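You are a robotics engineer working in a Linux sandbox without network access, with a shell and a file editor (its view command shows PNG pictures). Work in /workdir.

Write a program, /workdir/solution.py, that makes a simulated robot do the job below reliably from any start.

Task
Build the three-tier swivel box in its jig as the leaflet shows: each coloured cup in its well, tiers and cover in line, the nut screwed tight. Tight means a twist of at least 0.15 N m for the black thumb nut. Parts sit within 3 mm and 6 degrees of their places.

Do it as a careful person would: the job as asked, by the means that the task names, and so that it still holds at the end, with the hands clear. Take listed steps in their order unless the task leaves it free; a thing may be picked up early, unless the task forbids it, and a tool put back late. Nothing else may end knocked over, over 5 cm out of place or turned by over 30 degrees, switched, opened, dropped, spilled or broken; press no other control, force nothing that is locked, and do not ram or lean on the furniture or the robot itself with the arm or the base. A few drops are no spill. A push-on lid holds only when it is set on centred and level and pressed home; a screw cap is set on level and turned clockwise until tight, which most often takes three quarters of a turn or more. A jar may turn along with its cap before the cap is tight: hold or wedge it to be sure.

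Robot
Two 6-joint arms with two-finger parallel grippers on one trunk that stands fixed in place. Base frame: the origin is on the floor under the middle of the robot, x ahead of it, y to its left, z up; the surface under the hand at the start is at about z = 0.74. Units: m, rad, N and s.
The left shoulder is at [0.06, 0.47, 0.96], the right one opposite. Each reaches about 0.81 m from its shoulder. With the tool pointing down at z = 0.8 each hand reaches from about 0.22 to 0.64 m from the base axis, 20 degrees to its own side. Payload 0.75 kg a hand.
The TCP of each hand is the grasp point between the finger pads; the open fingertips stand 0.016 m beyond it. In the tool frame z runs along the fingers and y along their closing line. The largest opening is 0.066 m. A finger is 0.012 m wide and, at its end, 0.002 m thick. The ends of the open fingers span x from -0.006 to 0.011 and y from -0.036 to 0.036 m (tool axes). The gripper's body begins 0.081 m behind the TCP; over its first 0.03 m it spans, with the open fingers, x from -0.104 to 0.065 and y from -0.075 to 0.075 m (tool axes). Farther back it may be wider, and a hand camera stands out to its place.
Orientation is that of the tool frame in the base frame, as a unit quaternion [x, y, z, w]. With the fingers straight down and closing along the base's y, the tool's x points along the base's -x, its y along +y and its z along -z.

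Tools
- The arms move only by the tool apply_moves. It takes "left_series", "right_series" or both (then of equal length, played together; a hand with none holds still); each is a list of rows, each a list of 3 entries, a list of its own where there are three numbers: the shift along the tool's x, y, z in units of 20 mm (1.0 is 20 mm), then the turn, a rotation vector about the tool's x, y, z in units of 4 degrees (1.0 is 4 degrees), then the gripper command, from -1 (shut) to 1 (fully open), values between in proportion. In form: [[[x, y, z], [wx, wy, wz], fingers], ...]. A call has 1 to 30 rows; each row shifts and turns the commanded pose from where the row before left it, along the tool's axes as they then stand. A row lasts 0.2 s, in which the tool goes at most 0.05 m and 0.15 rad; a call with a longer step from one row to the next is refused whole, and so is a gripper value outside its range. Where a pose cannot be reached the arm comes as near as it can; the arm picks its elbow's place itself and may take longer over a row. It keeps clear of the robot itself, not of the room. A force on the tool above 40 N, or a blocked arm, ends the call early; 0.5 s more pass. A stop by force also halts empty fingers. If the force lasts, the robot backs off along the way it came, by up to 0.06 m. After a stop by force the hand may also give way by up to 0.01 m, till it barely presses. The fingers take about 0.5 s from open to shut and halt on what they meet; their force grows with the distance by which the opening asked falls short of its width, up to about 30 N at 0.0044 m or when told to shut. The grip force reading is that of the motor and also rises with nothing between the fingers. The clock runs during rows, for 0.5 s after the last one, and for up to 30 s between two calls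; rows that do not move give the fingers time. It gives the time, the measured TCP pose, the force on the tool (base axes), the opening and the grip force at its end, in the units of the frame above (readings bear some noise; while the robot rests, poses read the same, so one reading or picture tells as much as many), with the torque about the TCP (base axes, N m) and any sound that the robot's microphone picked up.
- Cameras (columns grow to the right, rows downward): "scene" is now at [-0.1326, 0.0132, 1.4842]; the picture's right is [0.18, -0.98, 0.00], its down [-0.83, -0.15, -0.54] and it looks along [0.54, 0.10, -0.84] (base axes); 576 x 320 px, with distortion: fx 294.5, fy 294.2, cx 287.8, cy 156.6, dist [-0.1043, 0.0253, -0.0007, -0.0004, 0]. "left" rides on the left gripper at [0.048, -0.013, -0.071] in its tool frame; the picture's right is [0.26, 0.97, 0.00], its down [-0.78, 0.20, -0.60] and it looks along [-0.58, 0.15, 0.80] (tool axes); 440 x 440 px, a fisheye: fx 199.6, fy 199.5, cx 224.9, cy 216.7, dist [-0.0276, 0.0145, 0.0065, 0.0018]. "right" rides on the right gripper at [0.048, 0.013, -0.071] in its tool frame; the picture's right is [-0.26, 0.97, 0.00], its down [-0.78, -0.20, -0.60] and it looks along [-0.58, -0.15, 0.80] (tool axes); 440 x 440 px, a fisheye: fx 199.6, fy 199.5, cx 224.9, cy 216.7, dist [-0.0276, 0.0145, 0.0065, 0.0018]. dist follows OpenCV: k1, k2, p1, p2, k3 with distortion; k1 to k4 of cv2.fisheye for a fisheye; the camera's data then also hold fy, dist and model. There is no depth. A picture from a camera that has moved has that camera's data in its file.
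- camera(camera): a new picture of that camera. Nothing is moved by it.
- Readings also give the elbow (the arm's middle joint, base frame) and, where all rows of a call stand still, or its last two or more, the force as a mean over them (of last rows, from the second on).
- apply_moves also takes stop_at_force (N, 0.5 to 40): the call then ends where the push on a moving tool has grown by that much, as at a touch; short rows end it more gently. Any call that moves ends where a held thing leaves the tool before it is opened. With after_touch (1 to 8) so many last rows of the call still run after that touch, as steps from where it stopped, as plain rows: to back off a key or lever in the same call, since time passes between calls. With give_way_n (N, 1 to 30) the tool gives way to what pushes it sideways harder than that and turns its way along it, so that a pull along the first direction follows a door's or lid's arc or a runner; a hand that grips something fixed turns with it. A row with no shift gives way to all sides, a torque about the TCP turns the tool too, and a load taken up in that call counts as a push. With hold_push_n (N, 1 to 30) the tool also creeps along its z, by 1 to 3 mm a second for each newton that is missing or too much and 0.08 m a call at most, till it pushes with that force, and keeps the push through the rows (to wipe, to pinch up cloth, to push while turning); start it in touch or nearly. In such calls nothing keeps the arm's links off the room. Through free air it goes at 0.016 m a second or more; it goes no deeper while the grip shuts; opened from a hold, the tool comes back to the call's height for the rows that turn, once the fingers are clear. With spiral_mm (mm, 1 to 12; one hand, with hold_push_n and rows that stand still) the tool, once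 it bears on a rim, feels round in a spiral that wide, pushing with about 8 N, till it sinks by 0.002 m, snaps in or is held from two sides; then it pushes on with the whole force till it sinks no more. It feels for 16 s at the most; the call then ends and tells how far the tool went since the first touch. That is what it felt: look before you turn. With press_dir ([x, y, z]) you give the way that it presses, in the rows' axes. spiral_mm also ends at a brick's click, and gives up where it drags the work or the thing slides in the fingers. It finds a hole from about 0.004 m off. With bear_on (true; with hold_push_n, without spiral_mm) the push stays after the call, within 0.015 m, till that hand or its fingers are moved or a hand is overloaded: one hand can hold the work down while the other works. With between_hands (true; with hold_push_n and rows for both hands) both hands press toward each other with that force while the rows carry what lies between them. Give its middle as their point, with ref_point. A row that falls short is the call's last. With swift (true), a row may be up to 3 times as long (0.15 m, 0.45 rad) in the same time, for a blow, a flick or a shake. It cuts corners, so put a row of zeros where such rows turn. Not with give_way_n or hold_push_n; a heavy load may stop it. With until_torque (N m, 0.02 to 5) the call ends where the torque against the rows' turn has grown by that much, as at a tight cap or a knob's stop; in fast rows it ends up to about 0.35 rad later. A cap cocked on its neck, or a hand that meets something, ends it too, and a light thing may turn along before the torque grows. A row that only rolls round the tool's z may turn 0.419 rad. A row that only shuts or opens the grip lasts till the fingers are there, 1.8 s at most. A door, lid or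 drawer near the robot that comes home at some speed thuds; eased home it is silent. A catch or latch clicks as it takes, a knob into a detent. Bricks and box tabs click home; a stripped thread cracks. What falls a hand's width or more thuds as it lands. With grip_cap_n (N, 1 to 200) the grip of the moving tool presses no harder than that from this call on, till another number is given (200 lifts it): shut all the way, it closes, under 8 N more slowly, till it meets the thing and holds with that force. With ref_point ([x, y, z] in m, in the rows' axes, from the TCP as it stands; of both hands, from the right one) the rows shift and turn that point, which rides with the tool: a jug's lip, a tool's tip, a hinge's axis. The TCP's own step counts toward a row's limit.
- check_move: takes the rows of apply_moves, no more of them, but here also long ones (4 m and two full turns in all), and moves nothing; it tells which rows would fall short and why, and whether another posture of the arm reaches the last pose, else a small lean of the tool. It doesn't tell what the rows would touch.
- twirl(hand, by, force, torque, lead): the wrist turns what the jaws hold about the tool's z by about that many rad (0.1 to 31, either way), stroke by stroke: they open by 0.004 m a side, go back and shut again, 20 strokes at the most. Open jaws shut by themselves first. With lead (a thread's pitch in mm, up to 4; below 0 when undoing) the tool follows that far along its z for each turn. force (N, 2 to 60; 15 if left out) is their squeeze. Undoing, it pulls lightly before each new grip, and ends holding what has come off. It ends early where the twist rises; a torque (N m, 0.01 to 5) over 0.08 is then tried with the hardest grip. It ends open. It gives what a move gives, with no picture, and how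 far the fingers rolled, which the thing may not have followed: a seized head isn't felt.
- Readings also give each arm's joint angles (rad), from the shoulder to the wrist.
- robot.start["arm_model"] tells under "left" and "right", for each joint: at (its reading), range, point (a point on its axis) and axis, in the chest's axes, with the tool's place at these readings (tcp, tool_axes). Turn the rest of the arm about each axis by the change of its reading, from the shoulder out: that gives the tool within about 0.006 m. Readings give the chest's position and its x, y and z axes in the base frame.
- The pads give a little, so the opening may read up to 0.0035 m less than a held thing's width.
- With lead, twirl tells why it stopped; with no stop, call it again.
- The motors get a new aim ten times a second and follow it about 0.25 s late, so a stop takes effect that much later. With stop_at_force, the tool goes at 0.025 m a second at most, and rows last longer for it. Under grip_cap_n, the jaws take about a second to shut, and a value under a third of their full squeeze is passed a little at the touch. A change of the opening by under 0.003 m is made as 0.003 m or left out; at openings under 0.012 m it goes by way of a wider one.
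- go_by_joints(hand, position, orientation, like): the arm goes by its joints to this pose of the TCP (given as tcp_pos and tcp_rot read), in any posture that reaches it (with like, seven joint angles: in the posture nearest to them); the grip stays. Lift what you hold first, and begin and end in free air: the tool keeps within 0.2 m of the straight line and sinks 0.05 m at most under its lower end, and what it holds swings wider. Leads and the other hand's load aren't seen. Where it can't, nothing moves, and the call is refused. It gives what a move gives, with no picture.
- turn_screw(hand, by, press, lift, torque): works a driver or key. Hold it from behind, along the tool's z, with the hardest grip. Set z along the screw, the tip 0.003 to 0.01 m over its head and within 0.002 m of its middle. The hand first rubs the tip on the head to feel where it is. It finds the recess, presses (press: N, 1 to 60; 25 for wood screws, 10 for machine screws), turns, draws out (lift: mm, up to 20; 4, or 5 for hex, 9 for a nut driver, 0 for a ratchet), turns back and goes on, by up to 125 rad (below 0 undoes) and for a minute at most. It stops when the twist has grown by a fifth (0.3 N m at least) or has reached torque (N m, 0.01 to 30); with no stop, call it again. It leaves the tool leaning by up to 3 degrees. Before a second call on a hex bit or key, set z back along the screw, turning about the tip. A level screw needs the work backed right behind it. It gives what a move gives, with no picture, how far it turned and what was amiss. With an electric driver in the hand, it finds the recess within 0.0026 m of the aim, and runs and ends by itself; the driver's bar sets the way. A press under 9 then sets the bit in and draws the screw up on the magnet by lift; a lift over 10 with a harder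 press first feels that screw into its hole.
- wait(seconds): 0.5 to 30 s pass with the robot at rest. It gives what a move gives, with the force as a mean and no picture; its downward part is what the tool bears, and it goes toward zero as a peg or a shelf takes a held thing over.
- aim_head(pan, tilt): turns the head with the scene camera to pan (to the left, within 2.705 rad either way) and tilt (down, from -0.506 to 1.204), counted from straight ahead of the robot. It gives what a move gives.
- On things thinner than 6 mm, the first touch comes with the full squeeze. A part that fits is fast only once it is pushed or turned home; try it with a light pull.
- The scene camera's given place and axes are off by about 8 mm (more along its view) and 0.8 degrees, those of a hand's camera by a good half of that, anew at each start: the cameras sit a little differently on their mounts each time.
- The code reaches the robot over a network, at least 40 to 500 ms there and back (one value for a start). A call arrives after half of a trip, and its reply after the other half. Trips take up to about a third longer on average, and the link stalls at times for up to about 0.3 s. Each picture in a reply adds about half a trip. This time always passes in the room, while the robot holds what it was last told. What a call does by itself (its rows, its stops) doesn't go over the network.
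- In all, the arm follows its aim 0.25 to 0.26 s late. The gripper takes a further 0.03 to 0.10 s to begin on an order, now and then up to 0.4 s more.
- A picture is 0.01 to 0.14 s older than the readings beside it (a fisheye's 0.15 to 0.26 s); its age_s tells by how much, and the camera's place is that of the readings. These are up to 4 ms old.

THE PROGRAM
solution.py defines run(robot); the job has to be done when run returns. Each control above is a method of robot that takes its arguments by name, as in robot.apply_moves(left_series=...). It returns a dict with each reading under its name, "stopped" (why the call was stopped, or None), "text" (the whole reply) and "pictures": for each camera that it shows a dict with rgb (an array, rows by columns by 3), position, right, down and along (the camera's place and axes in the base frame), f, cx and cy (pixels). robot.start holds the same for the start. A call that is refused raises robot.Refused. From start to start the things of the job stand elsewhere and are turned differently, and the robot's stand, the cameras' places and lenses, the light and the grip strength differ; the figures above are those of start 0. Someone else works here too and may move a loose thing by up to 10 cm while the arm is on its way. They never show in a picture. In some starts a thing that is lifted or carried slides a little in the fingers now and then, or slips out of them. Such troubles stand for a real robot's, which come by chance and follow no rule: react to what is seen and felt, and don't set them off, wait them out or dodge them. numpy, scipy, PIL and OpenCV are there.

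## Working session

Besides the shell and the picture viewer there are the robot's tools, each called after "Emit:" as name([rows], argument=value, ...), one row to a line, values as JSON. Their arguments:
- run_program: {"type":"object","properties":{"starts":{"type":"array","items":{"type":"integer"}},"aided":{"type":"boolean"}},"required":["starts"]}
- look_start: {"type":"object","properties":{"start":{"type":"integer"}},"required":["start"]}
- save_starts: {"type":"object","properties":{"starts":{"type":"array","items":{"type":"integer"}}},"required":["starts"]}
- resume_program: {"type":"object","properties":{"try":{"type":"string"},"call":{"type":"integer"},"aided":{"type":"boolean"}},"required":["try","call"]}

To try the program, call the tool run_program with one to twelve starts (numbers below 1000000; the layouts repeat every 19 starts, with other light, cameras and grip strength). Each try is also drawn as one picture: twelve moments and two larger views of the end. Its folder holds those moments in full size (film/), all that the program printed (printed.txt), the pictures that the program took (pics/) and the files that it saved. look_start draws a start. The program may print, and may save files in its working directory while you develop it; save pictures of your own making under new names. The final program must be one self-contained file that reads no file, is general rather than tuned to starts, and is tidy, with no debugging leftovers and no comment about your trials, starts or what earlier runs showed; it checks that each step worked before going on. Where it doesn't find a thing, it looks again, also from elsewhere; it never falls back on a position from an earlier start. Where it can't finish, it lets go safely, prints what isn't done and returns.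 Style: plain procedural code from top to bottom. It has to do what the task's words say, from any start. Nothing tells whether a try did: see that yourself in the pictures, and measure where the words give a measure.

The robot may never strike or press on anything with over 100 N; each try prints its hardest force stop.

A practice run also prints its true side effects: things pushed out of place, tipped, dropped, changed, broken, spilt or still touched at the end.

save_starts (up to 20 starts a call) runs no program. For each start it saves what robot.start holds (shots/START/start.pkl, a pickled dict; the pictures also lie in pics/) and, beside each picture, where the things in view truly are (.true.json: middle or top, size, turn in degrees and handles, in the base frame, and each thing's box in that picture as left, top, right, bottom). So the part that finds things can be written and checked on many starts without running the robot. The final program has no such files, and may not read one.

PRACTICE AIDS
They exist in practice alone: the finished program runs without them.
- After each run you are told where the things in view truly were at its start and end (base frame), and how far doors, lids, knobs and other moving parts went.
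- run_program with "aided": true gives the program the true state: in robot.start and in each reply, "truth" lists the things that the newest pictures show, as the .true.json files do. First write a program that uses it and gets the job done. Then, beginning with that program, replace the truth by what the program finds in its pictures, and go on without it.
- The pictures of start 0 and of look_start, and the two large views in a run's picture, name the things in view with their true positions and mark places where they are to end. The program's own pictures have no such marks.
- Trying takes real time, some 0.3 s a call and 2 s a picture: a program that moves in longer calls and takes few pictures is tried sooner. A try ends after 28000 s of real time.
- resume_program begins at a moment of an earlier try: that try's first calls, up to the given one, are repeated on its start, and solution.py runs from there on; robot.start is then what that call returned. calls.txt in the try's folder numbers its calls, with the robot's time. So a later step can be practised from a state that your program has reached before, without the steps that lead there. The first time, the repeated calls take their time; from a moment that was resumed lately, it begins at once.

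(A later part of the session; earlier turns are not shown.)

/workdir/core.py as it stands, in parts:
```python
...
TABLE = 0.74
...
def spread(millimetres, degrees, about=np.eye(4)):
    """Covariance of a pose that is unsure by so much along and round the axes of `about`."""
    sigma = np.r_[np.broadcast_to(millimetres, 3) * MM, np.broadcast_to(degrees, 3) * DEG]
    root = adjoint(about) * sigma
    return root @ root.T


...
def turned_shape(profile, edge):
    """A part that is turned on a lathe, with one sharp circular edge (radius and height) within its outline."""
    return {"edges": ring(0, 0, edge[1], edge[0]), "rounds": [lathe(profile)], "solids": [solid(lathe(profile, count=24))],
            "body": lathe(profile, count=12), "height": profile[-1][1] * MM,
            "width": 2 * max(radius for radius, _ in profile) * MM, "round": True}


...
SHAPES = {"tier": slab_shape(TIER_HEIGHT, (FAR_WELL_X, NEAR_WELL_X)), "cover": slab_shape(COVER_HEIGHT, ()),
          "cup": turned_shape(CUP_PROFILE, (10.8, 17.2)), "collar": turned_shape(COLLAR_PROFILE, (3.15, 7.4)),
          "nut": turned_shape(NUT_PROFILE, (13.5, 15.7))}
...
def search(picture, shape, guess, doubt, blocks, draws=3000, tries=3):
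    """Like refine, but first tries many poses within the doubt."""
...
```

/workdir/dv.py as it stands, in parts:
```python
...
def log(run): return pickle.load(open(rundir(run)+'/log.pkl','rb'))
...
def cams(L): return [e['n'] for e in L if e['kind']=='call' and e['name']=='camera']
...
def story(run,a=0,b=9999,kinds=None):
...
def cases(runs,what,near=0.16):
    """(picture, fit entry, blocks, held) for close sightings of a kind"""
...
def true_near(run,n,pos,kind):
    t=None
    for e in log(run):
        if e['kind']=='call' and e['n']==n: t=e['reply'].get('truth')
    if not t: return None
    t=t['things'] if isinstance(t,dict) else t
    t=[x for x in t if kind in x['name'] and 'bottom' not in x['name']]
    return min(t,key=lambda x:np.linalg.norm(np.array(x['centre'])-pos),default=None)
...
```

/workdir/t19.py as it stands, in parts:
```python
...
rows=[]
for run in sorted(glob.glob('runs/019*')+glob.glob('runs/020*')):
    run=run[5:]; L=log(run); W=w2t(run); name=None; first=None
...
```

```bash
cd /workdir && cat dv.py resume.py t15.py t24.py mk.sh; ls runs | tail -30
```

```text
import pickle, json, glob, os, sys
from core import *
import core
core.note=core.say=core.snapshot=lambda *a,**k:None
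core.f1=lambda v,k=1000: np.round(np.asarray(v)*k,1).tolist()
np.set_printoptions(precision=4, suppress=True, linewidth=170)
def rundir(run): return sorted(glob.glob(f'/workdir/runs/{run}*'))[0] if not os.path.isdir(f'/workdir/runs/{run}') else f'/workdir/runs/{run}'
import functools
@functools.lru_cache(8)
def log(run): return pickle.load(open(rundir(run)+'/log.pkl','rb'))
def pic(run,call):
    c=cams(log(run)); f=sorted(glob.glob(rundir(run)+'/pics/*.png'),key=lambda f:int(os.path.basename(f).split('_')[0]))[c.index(call)-len(c)]; p=json.load(open(f[:-4]+'.json')); p['rgb']=cv2.imread(f)[:,:,::-1].copy(); p['call']=call; p['name']=f.split('_')[-1][:-4]; return p
def save(im,name='a'): cv2.imwrite(f'/workdir/v/{name}.png',np.ascontiguousarray(im[:,:,::-1]) if im.ndim==3 else im)
def grid(ims,n,labels=None,name='a'):
    ims=[np.ascontiguousarray(i).copy() for i in ims]
    for k,i in enumerate(ims): cv2.putText(i,str(k if labels is None else labels[k]),(3,14),0,0.45,(255,255,0),1,cv2.LINE_AA)
    while len(ims)%n: ims.append(ims[0]*0)
    save(np.vstack([np.hstack(ims[i:i+n]) for i in range(0,len(ims),n)]),name)
def show(p,fits=(),s=1,crop=None,centre=None):
    im=cv2.resize(p['rgb'],None,fx=s,fy=s,interpolation=cv2.INTER_CUBIC); allv=[]
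    for f in fits:
        if f is None: continue
        uv=project(p,at(f['pose'],f['points'])); allv.append(uv)
        for q,w in zip(uv,f['weights']): cv2.circle(im,tuple(np.round(((q+.5)*s-.5)*16).astype(int)),10,(0,255,0) if w>0.5 else (255,0,255),-1,cv2.LINE_AA,4)
    if crop:
        if centre is None: uv=np.vstack(allv) if allv else np.array([[225,217]]); centre=(uv.min(0)+uv.max(0))/2
        im=cv2.getRectSubPix(im,(crop,crop),(float(round(centre[0]*s)),float(round(centre[1]*s))))
    return np.ascontiguousarray(im[::-1,::-1]) if p['model']=='fisheye' else im
def fits(L,call): return [e['fit'] for e in L if e['kind']=='fit' and e['call']==call]
def cams(L): return [e['n'] for e in L if e['kind']=='call' and e['name']=='camera']
def view(run,calls,n=3,s=1,crop=None,over=True,centre=None):
    L=log(run); grid([show(pic(run,c),fits(L,c) if over else [],s,crop,centre) for c in calls],n,calls)
def snap(run,tag): return pickle.loads([e for e in log(run) if e['kind']=='snap' and e['tag']==tag][-1]['data'])
def flat(p,x0,x1,y0,y1,res,z=0.745):
    X,Y=np.meshgrid(np.arange(x1,x0,-res),np.arange(y1,y0,-res),indexing='ij'); P=at(inv(p['pose']),np.dstack([X,Y,0*X+z])); uv=project(p,P).astype(np.float32)
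    return cv2.remap(p['rgb'],uv,None,cv2.INTER_LINEAR)*(in_view(p,uv)&(P[...,2]>0))[...,None].astype(np.uint8)
def survey(run):
    L=log(run); return [dict(pic(run,e['picture']['call']),**e['picture']) for e in L if e['kind']=='survey']
def trace(run,a,b,hand=None):
    for e in log(run):
        if e['kind']=='call' and a<=e['n']<=b:
            r=e['reply']
            if 't' not in r: print(e['n'],e['name']); continue
            h=hand or next((k[:-7] for k in e['args'] if k.endswith('_series')),e['args'].get('hand','right')); rows=e['args'].get(h+'_series',[])
            q=np.delete(r[h+'_joint angles'],2); T=read_pose(r,h); w=at(T,(0,0,-WRIST_TO_TCP))-shoulder(h)
            print(e['n'],e['name'][:5],h[0],len(rows),'t%.1f'%r['t'],(T[:3,3]*1000).round(1).tolist(),'q',q.round(2).tolist(),'span %.3f'%np.linalg.norm(w),'F',np.round(r[h+'_wrist_force']).astype(int).tolist(),'M',r[h+'_ft_torque'],'w',r[h+'_gripper_width'],'STOP' if r['stopped'] else '')
def lags(run,hand,a=0,b=9999,start=None):
    """replay commanded poses; returns list of (n, q_cmd, q_read)"""
    s=int(run.split('start')[1].split('_')[0]); out=[]; c=None
    for e in log(run):
        if e['kind']=='first': c=read_pose(e['reply'],hand)
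    if c is None: c=read_pose(pickle.load(open(f'/workdir/shots/{s}/start.pkl','rb')),hand)
    for e in log(run):
        if e['kind']!='call' or 't' not in e['reply']: continue
        rows=e['args'].get(hand+'_series',[])
        for r in rows: c=c@nudge(np.r_[np.array(r[0])*.02,np.array(r[1])*4*DEG])
        arm={'hand':hand}; note_readings(arm,e['reply'])
        if e['reply']['stopped'] and rows: c=read_pose(e['reply'],hand)
        if rows and a<=e['n']<=b: out.append((e['n'],inverse(hand,c),arm['q'],len(rows)))
    return out
f1=lambda v,k=1000: np.round(np.asarray(v)*k,1).tolist()
def story(run,a=0,b=9999,kinds=None):
    o=''
    for e in log(run):
        if not a<=e.get('n',0)<=b or (kinds and e['kind'] not in kinds): continue
        k=e['kind']
        if k=='leg': g=e['leg']; o+='\n%d %s %s %s t%.0f c%.1f:'%(e['n'],e['name'],g['hand'][0],'' if g['final'] else 'STAGE',-np.arcsin((g['to']@g['grasp'])[2,0])/DEG,g['cost'])
        elif k=='part': o+=' p%.2f/%.1f,%.1f'%(e['score'],np.hypot(*e['moved'][:2])*1000,e['moved'][2]*1000)
        elif k=='grasp': o+=' G%s'%f1(e['miss'])
        elif k=='lined': o+=' L@%d%s'%(e['n'],f1(e['miss']))
        elif k=='dip': o+=' dip%.1f%s'%(e['sunk']*1000,f1(e['miss'][:2]))
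        elif k=='down': o+=' D%s'%f1(e['miss'])
        elif k=='say': o+=' '+e['what']
    print(o.replace(', ',','))
def truth_at(run,n,name=None):
    t=None
    for e in log(run):
        if e['kind']=='call' and e['n']<=n and e['reply'].get('truth'): t=e['reply']['truth']
    t=t['things'] if isinstance(t,dict) else t
    return [(x['name'][-9:],x['centre'],x['yaw'],x['tilt']) for x in t if name is None or name in x['name']]
def text(run,n): return [e['text'] for e in log(run) if e['kind']=='call' and e['n']==n][0]
def incs(run,hand,a,b):
    Z=lags(run,hand)
    for p,c in zip(Z,Z[1:]):
        if a<=c[0]<=b: print(c[0],c[3],'cmd',np.round((c[1]-p[1])*1000).astype(int),'got',np.round((c[2]-p[2])*1000).astype(int),'lag',np.round((c[2]-c[1]-sag(hand,c[2]))*1000).astype(int),'d',f1(forward(hand,c[2])[0][:3,3]-forward(hand,p[2])[0][:3,3]))
def hand_blocks(e,opening):
    seat=inv(e['cam'])@e['tool']
    return [(seat,PALM_SOLID)]+[(seat@shift(y=side*opening/2),pl) for side in(-1,1) for pl in FINGER_SOLIDS[side]]
def cases(runs,what,near=0.16):
    """(picture, fit entry, blocks, held) for close sightings of a kind"""
    out=[]
    for run in runs:
        L=log(run); last=None; done=set()
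        for e in L:
            if e['kind']=='call' and 't' in e['reply']: last=e['reply']
            if e['kind']=='fit' and e['what']==what and e['fit'] and e['fit']['score']>0.55 and e['call'] not in done and np.linalg.norm(e['fit']['pose'][:3,3])<near:
                done.add(e['call']); p=pic(run,e['call']); p['pose']=e['cam']; p['tool']=e['tool']; h=p['name']
                out.append((p,e,hand_blocks(e,last[h+'_gripper_width']),last[h+'_grip_force']>10))
    return out
TN={'tier':'tier','cover':'cover','collar':'collar','nut':'nut','cup':'cup'}
def true_near(run,n,pos,kind):
    t=None
    for e in log(run):
        if e['kind']=='call' and e['n']==n: t=e['reply'].get('truth')
    if not t: return None
    t=t['things'] if isinstance(t,dict) else t
    t=[x for x in t if kind in x['name'] and 'bottom' not in x['name']]
    return min(t,key=lambda x:np.linalg.norm(np.array(x['centre'])-pos),default=None)
def w2t(run):
    """world (program) -> true base frame"""
    jig=snap(run,'surveyed')['jig']; t=[x for x in truth_at(run,cams(log(run))[1],'bottom')][0]
    return upright(*t[1][:2],TABLE,t[2]*DEG)@inv(jig)
import sys,zlib,base64
from dv import *
run,tag=sys.argv[1:3]; k=int(sys.argv[3]) if len(sys.argv)>3 else -1
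e=[e for e in log(run) if e['kind']=='snap' and e['tag']==tag][k]
open('state.py','w').write(f'''

RESUME_AT = {e['n']}
def restore(robot):
    import zlib, base64, pickle
    job = pickle.loads(zlib.decompress(base64.b64decode({base64.b64encode(zlib.compress(e['data']))!r})))
    job["robot"] = robot
    for arm in job["arms"].values():
        arm["robot"] = robot
        if arm["held"]:
            name = min((n for n, p in job["parts"].items() if p["kind"] == arm["held"]["kind"] and "in hand" in p), key=lambda n: np.abs(job["parts"][n]["in hand"] - arm["held"]["in hand"]).sum())
            arm["held"] = job["parts"][name]
    return job
''')
print('resume at',e['n'])
# offline planner test
from dv import *
import time
def desc(job,leg):
    T=leg['to']@leg['grasp']; a=job['arms'][leg['hand']]
    return '%s%s%.0f'%(leg['hand'][0],'P' if leg['grasp'][1,1]>0 and abs(leg['grasp'][0,3])>0.03 and leg.get('final') else '',-np.arcsin(T[2,0])/DEG)
def simulate(job):
    o=''; ok=True
    def aside(name):
        nonlocal o
        leg=plan_aside(job,job['parts'][name])
        if leg is None: o+=' [aside %s NONE]'%name[:3]; return False
        o+=' [aside %s %s]'%(name[:3],desc(job,leg)); job['parts'][name]['pose']=leg['to']; return True
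    core.set_aside=lambda job,name: aside(name)
    for index,(name,x,level) in enumerate(STEPS):
        for later,_,_ in STEPS[index+1:] if name in SLABS else []:
            if hemmed_in(job,job['parts'][later],level+1): aside(later)
        part=job['parts'][name]; goal,rise=goal_of(job,part['kind'],x,level); o+=' '+name[:3]; moved=set()
        for _ in range(6):
            if part['pose'] is None: break
            leg=plan(job,part,goal,rise)
            if leg is None:
                try: make_room(job,name,moved); continue
                except RuntimeError: o+=' FAIL(%d,%d)'%tuple((part['pose'][:2,3]-job['jig'][:2,3])*1000); ok=False; break
            o+=(':' if leg['final'] else '>')+desc(job,leg)+('/%.0f'%leg['cost'] if leg['final'] else ''); part['pose']=leg['to']
            if leg['final']: break
        part['placed']=True; part['pose']=goal if part['kind']!='cup' else shift(z=-.014)@goal
    try:
        h,g,s,e=best_stroke(job); o+=' screw %s%.0f/%.0f'%(h[0],np.arccos(-g[2,2])/DEG,(s-e)/DEG)
    except RuntimeError: o+=' NOSCREW'; ok=False
    return ok,o
if __name__=='__main__':
    for run in sorted(glob.glob('runs/%s*'%sys.argv[1])):
        t=time.time(); print(run[-3:],*simulate(snap(run[5:],'surveyed')),'%.0fs'%(time.time()-t),flush=True)
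from dv import *
def cocked(seat,heading,angle=35*DEG):
    middle=shift(z=8.6*MM)
    return shift(z=(11.2*np.sin(angle)+8.6*np.cos(angle)-8.6)*MM)@seat@middle@turn(2,heading)@turn(1,-angle)@inv(middle)
CUP=dict(SHAPES['cup'],edges=CUP_MOUTH['edges'])
out=[]
for run in ['020_start238','020_start245','019_start214','020_start242','019_start213','020_start229']:
    L=log(run); o=run[-3:]
    for i,e in enumerate(L):
        if e['kind']=='call' and 't' in e['reply']: last=e['reply']
        if e['kind']=='say' and e['what'].startswith('home'):
            f=L[i-1]; p=pic(run,f['call']); p['pose']=f['cam']; seat=f['cam']@f['guess']
            blocks=hand_blocks(f,last[p['name']+'_gripper_width'])+[(f['guess'],solid(corners((-40,40,-40,40,0,19))))]
            F=[search(p,CUP,inv(p['pose'])@cocked(seat,h*DEG),spread(1.0,(6,6,0.01),shift(z=8.6*MM)),blocks,300,1) for h in range(0,360,30)]
            S=[x['score'] if x else 0 for x in F]; k=int(np.argmax(S))
            o+=' | %.2f e%.0f ck %.2f e%.0f h%d'%(f['fit']['score'],evidence(f['fit']),S[k],evidence(F[k]),k*30)
            if S[k]>0.6: out.append(show(p,[F[k]],3,300))
    print(o)
grid(out[:8],4)
#!/bin/bash
cd /workdir; cat src/p[1-9]*.py > core.py; cat core.py $@ harness.py > solution.py; python -c "import ast;ast.parse(open('solution.py').read())"
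010_start7
011_start7
012_start21
012_start7
013_start190
013_start194
013_start197
014_start197
015_start197
016_start197
017_start197
018_start197
019_start209
019_start211
019_start213
019_start214
019_start215
019_start220
019_start221
019_start225
020_start229
020_start231
020_start236
020_start237
020_start238
020_start241
020_start242
020_start243
020_start245
020_start246
```

```bash
cd /workdir && ls runs/020_start238 runs/020_start238/film | head -50; cp -r src src_v020; nproc; python - <<'E'
from dv import *
story('020_start238')
E
```

```text
runs/020_start238:
calls.txt
film
film.png
log.pkl
pics
printed.txt
solution.py

runs/020_start238/film:
00_0s.png
01_29s.png
02_59s.png
03_107s.png
04_136s.png
05_172s.png
06_202s.png
07_252s.png
08_318s.png
09_392s.png
10_490s.png
11_597s.png
2
 missing []
38 red cup l  t36 c3.0: p0.88/1.9,1.2 p0.80/1.0,0.4 p0.72/0.6,0.4 G[1.3,2.0,-1.5] yy L@52[0.9,0.2,13.5] y home0.89[0.2,-1.2,0.9]
56 yellow cup r  t30 c2.5: p0.80/2.5,0.6 p0.77/0.4,-0.9 p0.75/0.6,-0.4 G[-2.3,0.1,0.3] yy L@76[0.2,-0.7,10.0] y home0.88[0.6,-0.0,1.3]
80 pale tier r  t42 c3.5: p0.87/0.5,-2.4 p0.85/0.6,0.2 p0.82/0.3,-0.1 G[-0.9,0.3,0.6] yy yy L@97[-0.0,-0.4,3.9] dip1.5/[-1.3,0.1,-2.5] dip8.8/[0.1,0.0,-9.7] D[0.8,-0.6,53.4] D[0.6,-0.9,39.8] D[1.5,0.3,27.9] D[-0.1,0.0,14.4] D[1.2,0.6,1.8] D[1.6,0.7,-0.6] y seat0.86[-1.0,-0.0,0.2],1.3
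111 green cup r  t18 c0.7: p0.88/0.4,-0.8 p0.88/0.2,-0.4 p0.87/0.1,-0.0 G[-0.9,1.6,2.9] yy p0.77/0.5,-0.2 L@124[-0.1,-0.7,12.7] y home0.88[-0.4,0.1,0.3]
128 orange cup r  t-12 c2.6: p0.64/0.8,0.7 p0.65/0.4,0.4 p0.68/0.3,1.6 G[-2.0,1.3,-1.9] SLID[1.1,-0.0,-2.5][0.1,0.6,0.0] yy p0.71/0.3,0.9 L@144[0.8,-0.4,11.4] y home0.85[0.8,-1.1,1.1]
148 dark tier r  t12 c1.2: p0.81/0.3,0.4 p0.80/0.3,0.3 p0.80/0.3,-0.2 G[-1.6,1.5,-0.3] yy yy L@165[0.0,-0.4,1.4] dip5.8/[-1.0,-1.3,-6.1] D[-0.3,0.3,34.8] D[0.8,0.7,23.8] D[1.3,0.4,11.7] D[0.3,0.2,-0.2] y seat0.75[-1.4,-0.9,-0.7],0.9
174 blue cup l  t30 c2.2: p0.32/3.0,-0.0 LOST
183 blue cup l  t30 c2.3: p0.87/0.6,0.3 p0.86/0.2,0.0 p0.82/0.2,0.2 G[0.6,0.1,0.8] SLID[-3.8,-0.1,1.7][0.0,1.9,0.0] yy p0.79/0.4,0.3 L@196[-0.2,-0.3,11.6] y home0.56[-0.9,1.1,-0.3]
200 purple cup l  t42 c3.4: p0.85/1.7,0.6 p0.71/0.9,0.7 p0.72/0.6,0.3 G[0.3,1.1,-1.2] SLID[4.1,0.4,-1.4][-0.3,1.8,0.0] yy p0.68/0.2,-0.2 L@214[1.1,0.3,12.8] y home0.48[0.4,-2.6,0.4] LOST
```

View /workdir/start0/pics/000_scene.png

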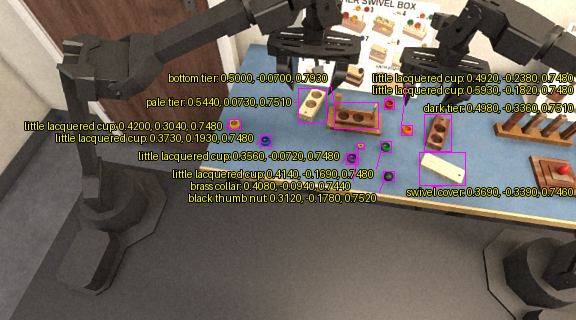

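```bash
cd /workdir && python - <<'E'
from dv import *
import io,contextlib
for r in sorted(glob.glob('runs/019*')+glob.glob('runs/020*')):
    b=io.StringIO()
    with contextlib.redirect_stdout(b): story(r[5:],kinds=('leg','say'))
    L=[l for l in b.getvalue().split('\n') if ' nut ' in l[:12] and 'STAGE' not in l]
    for l in L: print(r[-3:],l[:260].replace(' yy',''))
E
```

```text
209 295 nut r  t8 c0.2: dip2.5/[-0.1,1.9,-3.8] y seat0.83[-0.3,1.2,-1.5],121.2 
211 332 nut r  t24 c1.4: dip-0.4/[-0.4,0.8,-0.7] dip2.2/[-1.5,1.0,-3.2] y seat0.80[-1.1,2.1,-1.6],136.7 
213 495 nut r  t32 c2.1: dip2.3/[-1.3,1.2,-3.1] y seat0.81[-0.9,0.5,-0.8],136.3 
214 298 nut r  t8 c0.3: dip0.1/[1.0,-0.1,-1.3] dip3.0/[-1.1,2.1,-3.9] y seat0.84[-0.7,0.6,-1.1],121.7 
215 312 nut r  t16 c0.7: dip2.3/[-0.9,2.6,-3.6] y seat0.85[-0.6,1.6,-1.1],136.5 
225 368 nut l  t16 c0.5: dip2.2/[0.7,2.1,-3.5] y seat0.85[1.2,0.8,-0.5],46.5 
229 321 nut r  t6 c0.1: dip4.3/[-0.3,1.5,-4.1] y seat0.86[-0.2,0.8,-1.8],131.4 
231 298 nut r  t0 c0.0: dip3.9/[-0.0,-0.0,-3.8] y seat0.85[-0.0,0.5,-1.8],131.3 
237 312 nut r  t24 c1.8: dip3.0/[-1.2,1.7,-3.4] y seat0.83[-1.2,1.4,-1.5],131.5 
241 293 nut r  t0 c0.0: dip3.4/[-0.4,0.6,-3.5] y seat0.81[-0.3,0.3,-0.8],131.6 
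242 314 nut r  t0 c0.0: dip0.5/[-1.8,-1.3,-0.5] dip3.6/[-0.5,0.2,-3.8] y seat0.85[-0.5,0.1,-1.2],131.2 
243 366 nut r  t6 c0.3: dip4.3/[-0.6,1.4,-3.7] y seat0.85[-0.5,1.0,-1.0],131.5 
245 307 nut r  t6 c0.3: dip2.7/[-0.7,0.9,-2.9] y seat0.79[-0.8,1.1,-2.2],131.5 
```

```bash
cd /workdir && python - <<'E'
from dv import *
for r in ['020_start229','020_start231','020_start245']:
    L=log(r)
    n=[e['n'] for e in L if e['kind']=='snap' and e['tag']=='fasten'][0]
    for k in (cams(L)[3],n,cams(L)[-1]):
        t=None
        for e in L:
            if e['kind']=='call' and e['n']<=k and e['reply'].get('truth'):
                tt=e['reply']['truth']; tt=tt['things'] if isinstance(tt,dict) else tt
                for x in tt:
                    if 'nut' in x['name'] or 'collar' in x['name'] or 'bottom' in x['name'] or 'cover' in x['name']:
                        t=t or {}; t[x['name']]=(x['centre'],x.get('size'))
        print(r[-3:],k,t)
E
```

```text
229 11 {'swivel cover': ([0.344, -0.334, 0.746], [0.124, 0.05, 0.012]), 'brass collar': ([0.468, -0.147, 0.744], [0.018, 0.018, 0.008]), 'black thumb nut': ([0.341, -0.149, 0.752], [0.027, 0.027, 0.024]), 'bottom tier': ([0.45, -0.02, 0.793], [0.124, 0.05, 0.098])}
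229 346 {'swivel cover': ([0.448, -0.021, 0.819], [0.124, 0.05, 0.012]), 'brass collar': ([0.449, -0.071, 0.829], [0.018, 0.018, 0.008]), 'black thumb nut': ([0.45, -0.07, 0.851], [0.027, 0.027, 0.024]), 'bottom tier': ([0.45, -0.02, 0.793], [0.124, 0.05, 0.098])}
229 515 {'swivel cover': ([0.45, -0.02, 0.819], [0.124, 0.05, 0.012]), 'brass collar': ([0.449, -0.07, 0.829], [0.018, 0.018, 0.008]), 'black thumb nut': ([0.449, -0.07, 0.845], [0.027, 0.027, 0.024]), 'bottom tier': ([0.45, -0.02, 0.793], [0.124, 0.05, 0.098])}
231 11 {'swivel cover': ([0.392, -0.318, 0.746], [0.124, 0.05, 0.012]), 'black thumb nut': ([0.362, -0.172, 0.752], [0.027, 0.027, 0.024]), 'bottom tier': ([0.45, -0.07, 0.793], [0.124, 0.05, 0.098]), 'brass collar': ([0.543, -0.067, 0.744], [0.018, 0.018, 0.008])}
231 325 {'swivel cover': ([0.447, -0.07, 0.819], [0.124, 0.05, 0.012]), 'black thumb nut': ([0.449, -0.12, 0.851], [0.027, 0.027, 0.024]), 'bottom tier': ([0.45, -0.07, 0.793], [0.124, 0.05, 0.098]), 'brass collar': ([0.449, -0.12, 0.829], [0.018, 0.018, 0.008])}
231 481 {'swivel cover': ([0.45, -0.07, 0.819], [0.124, 0.05, 0.012]), 'black thumb nut': ([0.45, -0.12, 0.845], [0.027, 0.027, 0.024]), 'bottom tier': ([0.45, -0.07, 0.793], [0.124, 0.05, 0.098]), 'brass collar': ([0.449, -0.12, 0.829], [0.018, 0.018, 0.008])}
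245 11 {'swivel cover': ([0.351, -0.188, 0.746], [0.124, 0.05, 0.012]), 'brass collar': ([0.481, 0.073, 0.744], [0.018, 0.018, 0.008]), 'black thumb nut': ([0.312, -0.279, 0.752], [0.027, 0.027, 0.024]), 'bottom tier': ([0.5, -0.07, 0.793], [0.124, 0.05, 0.098])}
245 332 {'swivel cover': ([0.497, -0.07, 0.819], [0.124, 0.05, 0.012]), 'brass collar': ([0.5, -0.12, 0.829], [0.018, 0.018, 0.008]), 'black thumb nut': ([0.5, -0.12, 0.851], [0.027, 0.027, 0.024]), 'bottom tier': ([0.5, -0.07, 0.793], [0.124, 0.05, 0.098])}
245 504 {'swivel cover': ([0.5, -0.07, 0.819], [0.124, 0.05, 0.012]), 'brass collar': ([0.5, -0.12, 0.829], [0.018, 0.018, 0.008]), 'black thumb nut': ([0.499, -0.12, 0.845], [0.027, 0.027, 0.024]), 'bottom tier': ([0.5, -0.07, 0.793], [0.124, 0.05, 0.098])}
```

```bash
cd /workdir && cat > t25.py <<'E'
from dv import *
NEW=turned_shape([(6,0),(11.5,2.1),(13.15,3.3),(13.5,17.2),(11,20.5),(7.5,22.1),(2.5,23.5)],(13.5,17.2))
CNEW=turned_shape([(8.5,0),(8.8,0.3),(8.8,7.7),(8.5,8.0)],(3.15,8.0))
for kind,new,H in (('nut',NEW,24),('collar',CNEW,8)):
  for run in ['020_start229','020_start231','020_start245','020_start241','020_start243']:
    o=kind+run[-3:]
    for p,e,blocks,held in cases([run],kind,0.2):
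        pose=e['cam']@e['fit']['pose']; t=true_near(run,e['call'],pose[:3,3],kind)
        if t is None: continue
        z=t['centre'][2]-H/2000; r=[]
        for sh in (SHAPES[kind],new):
            f=search(p,sh,e['fit']['pose'],spread((2,2,3),(0.5,0.5,0.01)),blocks,500,2)
            r.append('%.1f(%.2f)'%(((e['cam']@f['pose'])[2,3]-z)*1000,f['score']))
        o+=' %s%.0f:'%('H' if held else '',(z-TABLE)*1000)+'/'.join(r)
    print(o)
E
python t25.py
```

```text
nut229 0:0.2(0.62)/-0.8(0.61) 0:-1.5(0.81)/-2.9(0.81) 0:-0.6(0.83)/-2.0(0.84) 0:-0.5(0.84)/-2.0(0.84) H19:0.5(0.88)/-1.0(0.88) H124:-0.8(0.84)/-2.3(0.84) H108:-0.8(0.82)/-2.3(0.82) H99:-1.5(0.84)/-2.9(0.84) 99:-2.5(0.86)/-3.9(0.86) 93:-0.8(0.86)/-2.2(0.86) 93:-1.4(0.86)/-2.8(0.86)
nut231 0:-1.7(0.84)/-3.0(0.83) 0:-1.1(0.83)/-2.6(0.83) 0:-0.6(0.81)/-2.0(0.81) H20:-0.5(0.83)/-1.9(0.83) H124:-1.3(0.84)/-2.8(0.84) H109:-1.5(0.79)/-3.0(0.79) H99:-1.2(0.76)/-2.7(0.76) 99:-2.5(0.85)/-3.9(0.85) 93:-1.3(0.87)/-2.7(0.87) 93:-1.8(0.84)/-3.1(0.84)
nut245 0:-0.9(0.83)/-2.3(0.83) 0:-0.6(0.81)/-2.0(0.81) 0:-0.1(0.79)/-1.6(0.79) H20:0.4(0.80)/-1.1(0.80) H125:-1.2(0.77)/-2.6(0.77) H108:-0.8(0.78)/-2.2(0.77) H100:-0.8(0.77)/-2.3(0.76) 99:-3.7(0.81)/-5.1(0.81) 93:-3.0(0.83)/-4.4(0.83) 93:-3.5(0.77)/-4.9(0.77)
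nut241 0:-0.9(0.84)/-2.3(0.83) 0:0.2(0.85)/-1.3(0.85) 0:-0.0(0.86)/-1.5(0.85) H19:0.8(0.86)/-0.7(0.86) H125:-0.0(0.84)/-1.5(0.84) H107:0.8(0.83)/-0.6(0.84) H99:-0.3(0.83)/-1.7(0.83) 99:-1.5(0.81)/-2.8(0.82) 93:0.3(0.88)/-1.1(0.88) 93:-0.3(0.87)/-1.6(0.87)
nut243 0:-2.8(0.81)/-4.2(0.81) 0:-2.5(0.78)/-3.9(0.78) 0:-2.4(0.70)/-3.8(0.71) H20:-0.8(0.78)/-2.3(0.77) H125:1.0(0.80)/-0.5(0.79) H106:-0.2(0.75)/-1.6(0.75) H99:-0.9(0.79)/-2.4(0.79) 99:-1.5(0.85)/-2.9(0.85) 93:-0.5(0.87)/-1.9(0.87) 93:-1.6(0.78)/-3.0(0.77)
collar229 0:-2.3(0.80)/-4.1(0.72) 0:-0.8(0.73)/-3.5(0.70) 0:0.2(0.68)/-2.8(0.64) H19:-0.7(0.78)/-3.8(0.75) H126:-0.1(0.88)/-3.2(0.87) H105:-0.1(0.84)/-3.1(0.81) H95:-1.8(0.78)/-4.8(0.75) 85:-0.7(0.87)/-3.9(0.86)
collar231 0:0.7(0.82)/-2.2(0.83) 0:-1.5(0.71)/-2.4(0.68) 0:-1.6(0.66)/-1.7(0.65) H20:-0.6(0.68)/-0.5(0.67) H122:0.4(0.75)/-2.1(0.70) H104:0.7(0.79)/-2.2(0.78) H97:-0.3(0.78)/-3.4(0.77) 85:-3.2(0.78)/-6.1(0.76)
collar245 0:-0.6(0.63)/-1.7(0.60) 0:-0.3(0.67)/-3.1(0.67) 0:0.4(0.70)/-2.2(0.67) H19:-1.0(0.79)/-3.7(0.76) H21:-0.6(0.74)/-3.1(0.71) 0:-2.5(0.75)/-5.0(0.69) 0:-0.5(0.66)/-2.9(0.67) 0:0.1(0.69)/-2.3(0.67) H19:-2.4(0.72)/-5.0(0.68) H125:-1.3(0.77)/-4.2(0.74) H113:-1.1(0.76)/-3.9(0.75) H100:-0.8(0.83)/-3.5(0.80) H94:-0.7(0.84)/-3.7(0.82) 85:-1.8(0.72)/-4.8(0.72)
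collar241 0:-0.0(0.83)/-2.8(0.80) 0:-0.8(0.76)/-2.7(0.73) 0:2.0(0.72)/-0.9(0.72) H18:2.6(0.75)/-0.5(0.76) H126:0.2(0.75)/-2.7(0.77) H108:0.2(0.78)/-2.8(0.75) H95:-0.5(0.77)/-3.7(0.77) 85:0.6(0.83)/-2.4(0.83)
collar243 0:-0.0(0.67)/-2.0(0.66) 0:0.1(0.72)/-2.8(0.68) 0:-0.1(0.71)/-2.8(0.69) H18:0.1(0.72)/-2.6(0.65) H128:-0.9(0.79)/-3.6(0.81) H108:-1.3(0.77)/-3.8(0.82) H102:-1.3(0.73)/-3.9(0.76) H101:-1.5(0.74)/-4.3(0.77) H123:-1.5(0.82)/-4.3(0.82) H112:-1.1(0.80)/-3.8(0.81) H102:-2.2(0.76)/-4.7(0.79) H102:-2.2(0.78)/-4.8(0.80) H122:-1.5(0.84)/-4.4(0.83) H110:-1.1(0.82)/-3.7(0.84) H101:-1.5(0.78)/-4.2(0.81) H101:-1.3(0.77)/-4.0(0.79) H122:-1.4(0.82)/-4.1(0.81) H111:-1.7(0.81)/-4.6(0.81) H101:-2.0(0.75)/-4.6(0.77) H100:-2.1(0.75)/-4.6(0.77) H123:-1.6(0.82)/-4.3(0.82) H108:-1.9(0.82)/-4.5(0.82) H97:-1.6(0.70)/-4.0(0.70) 85:-1.0(0.78)/-3.8(0.78)
```

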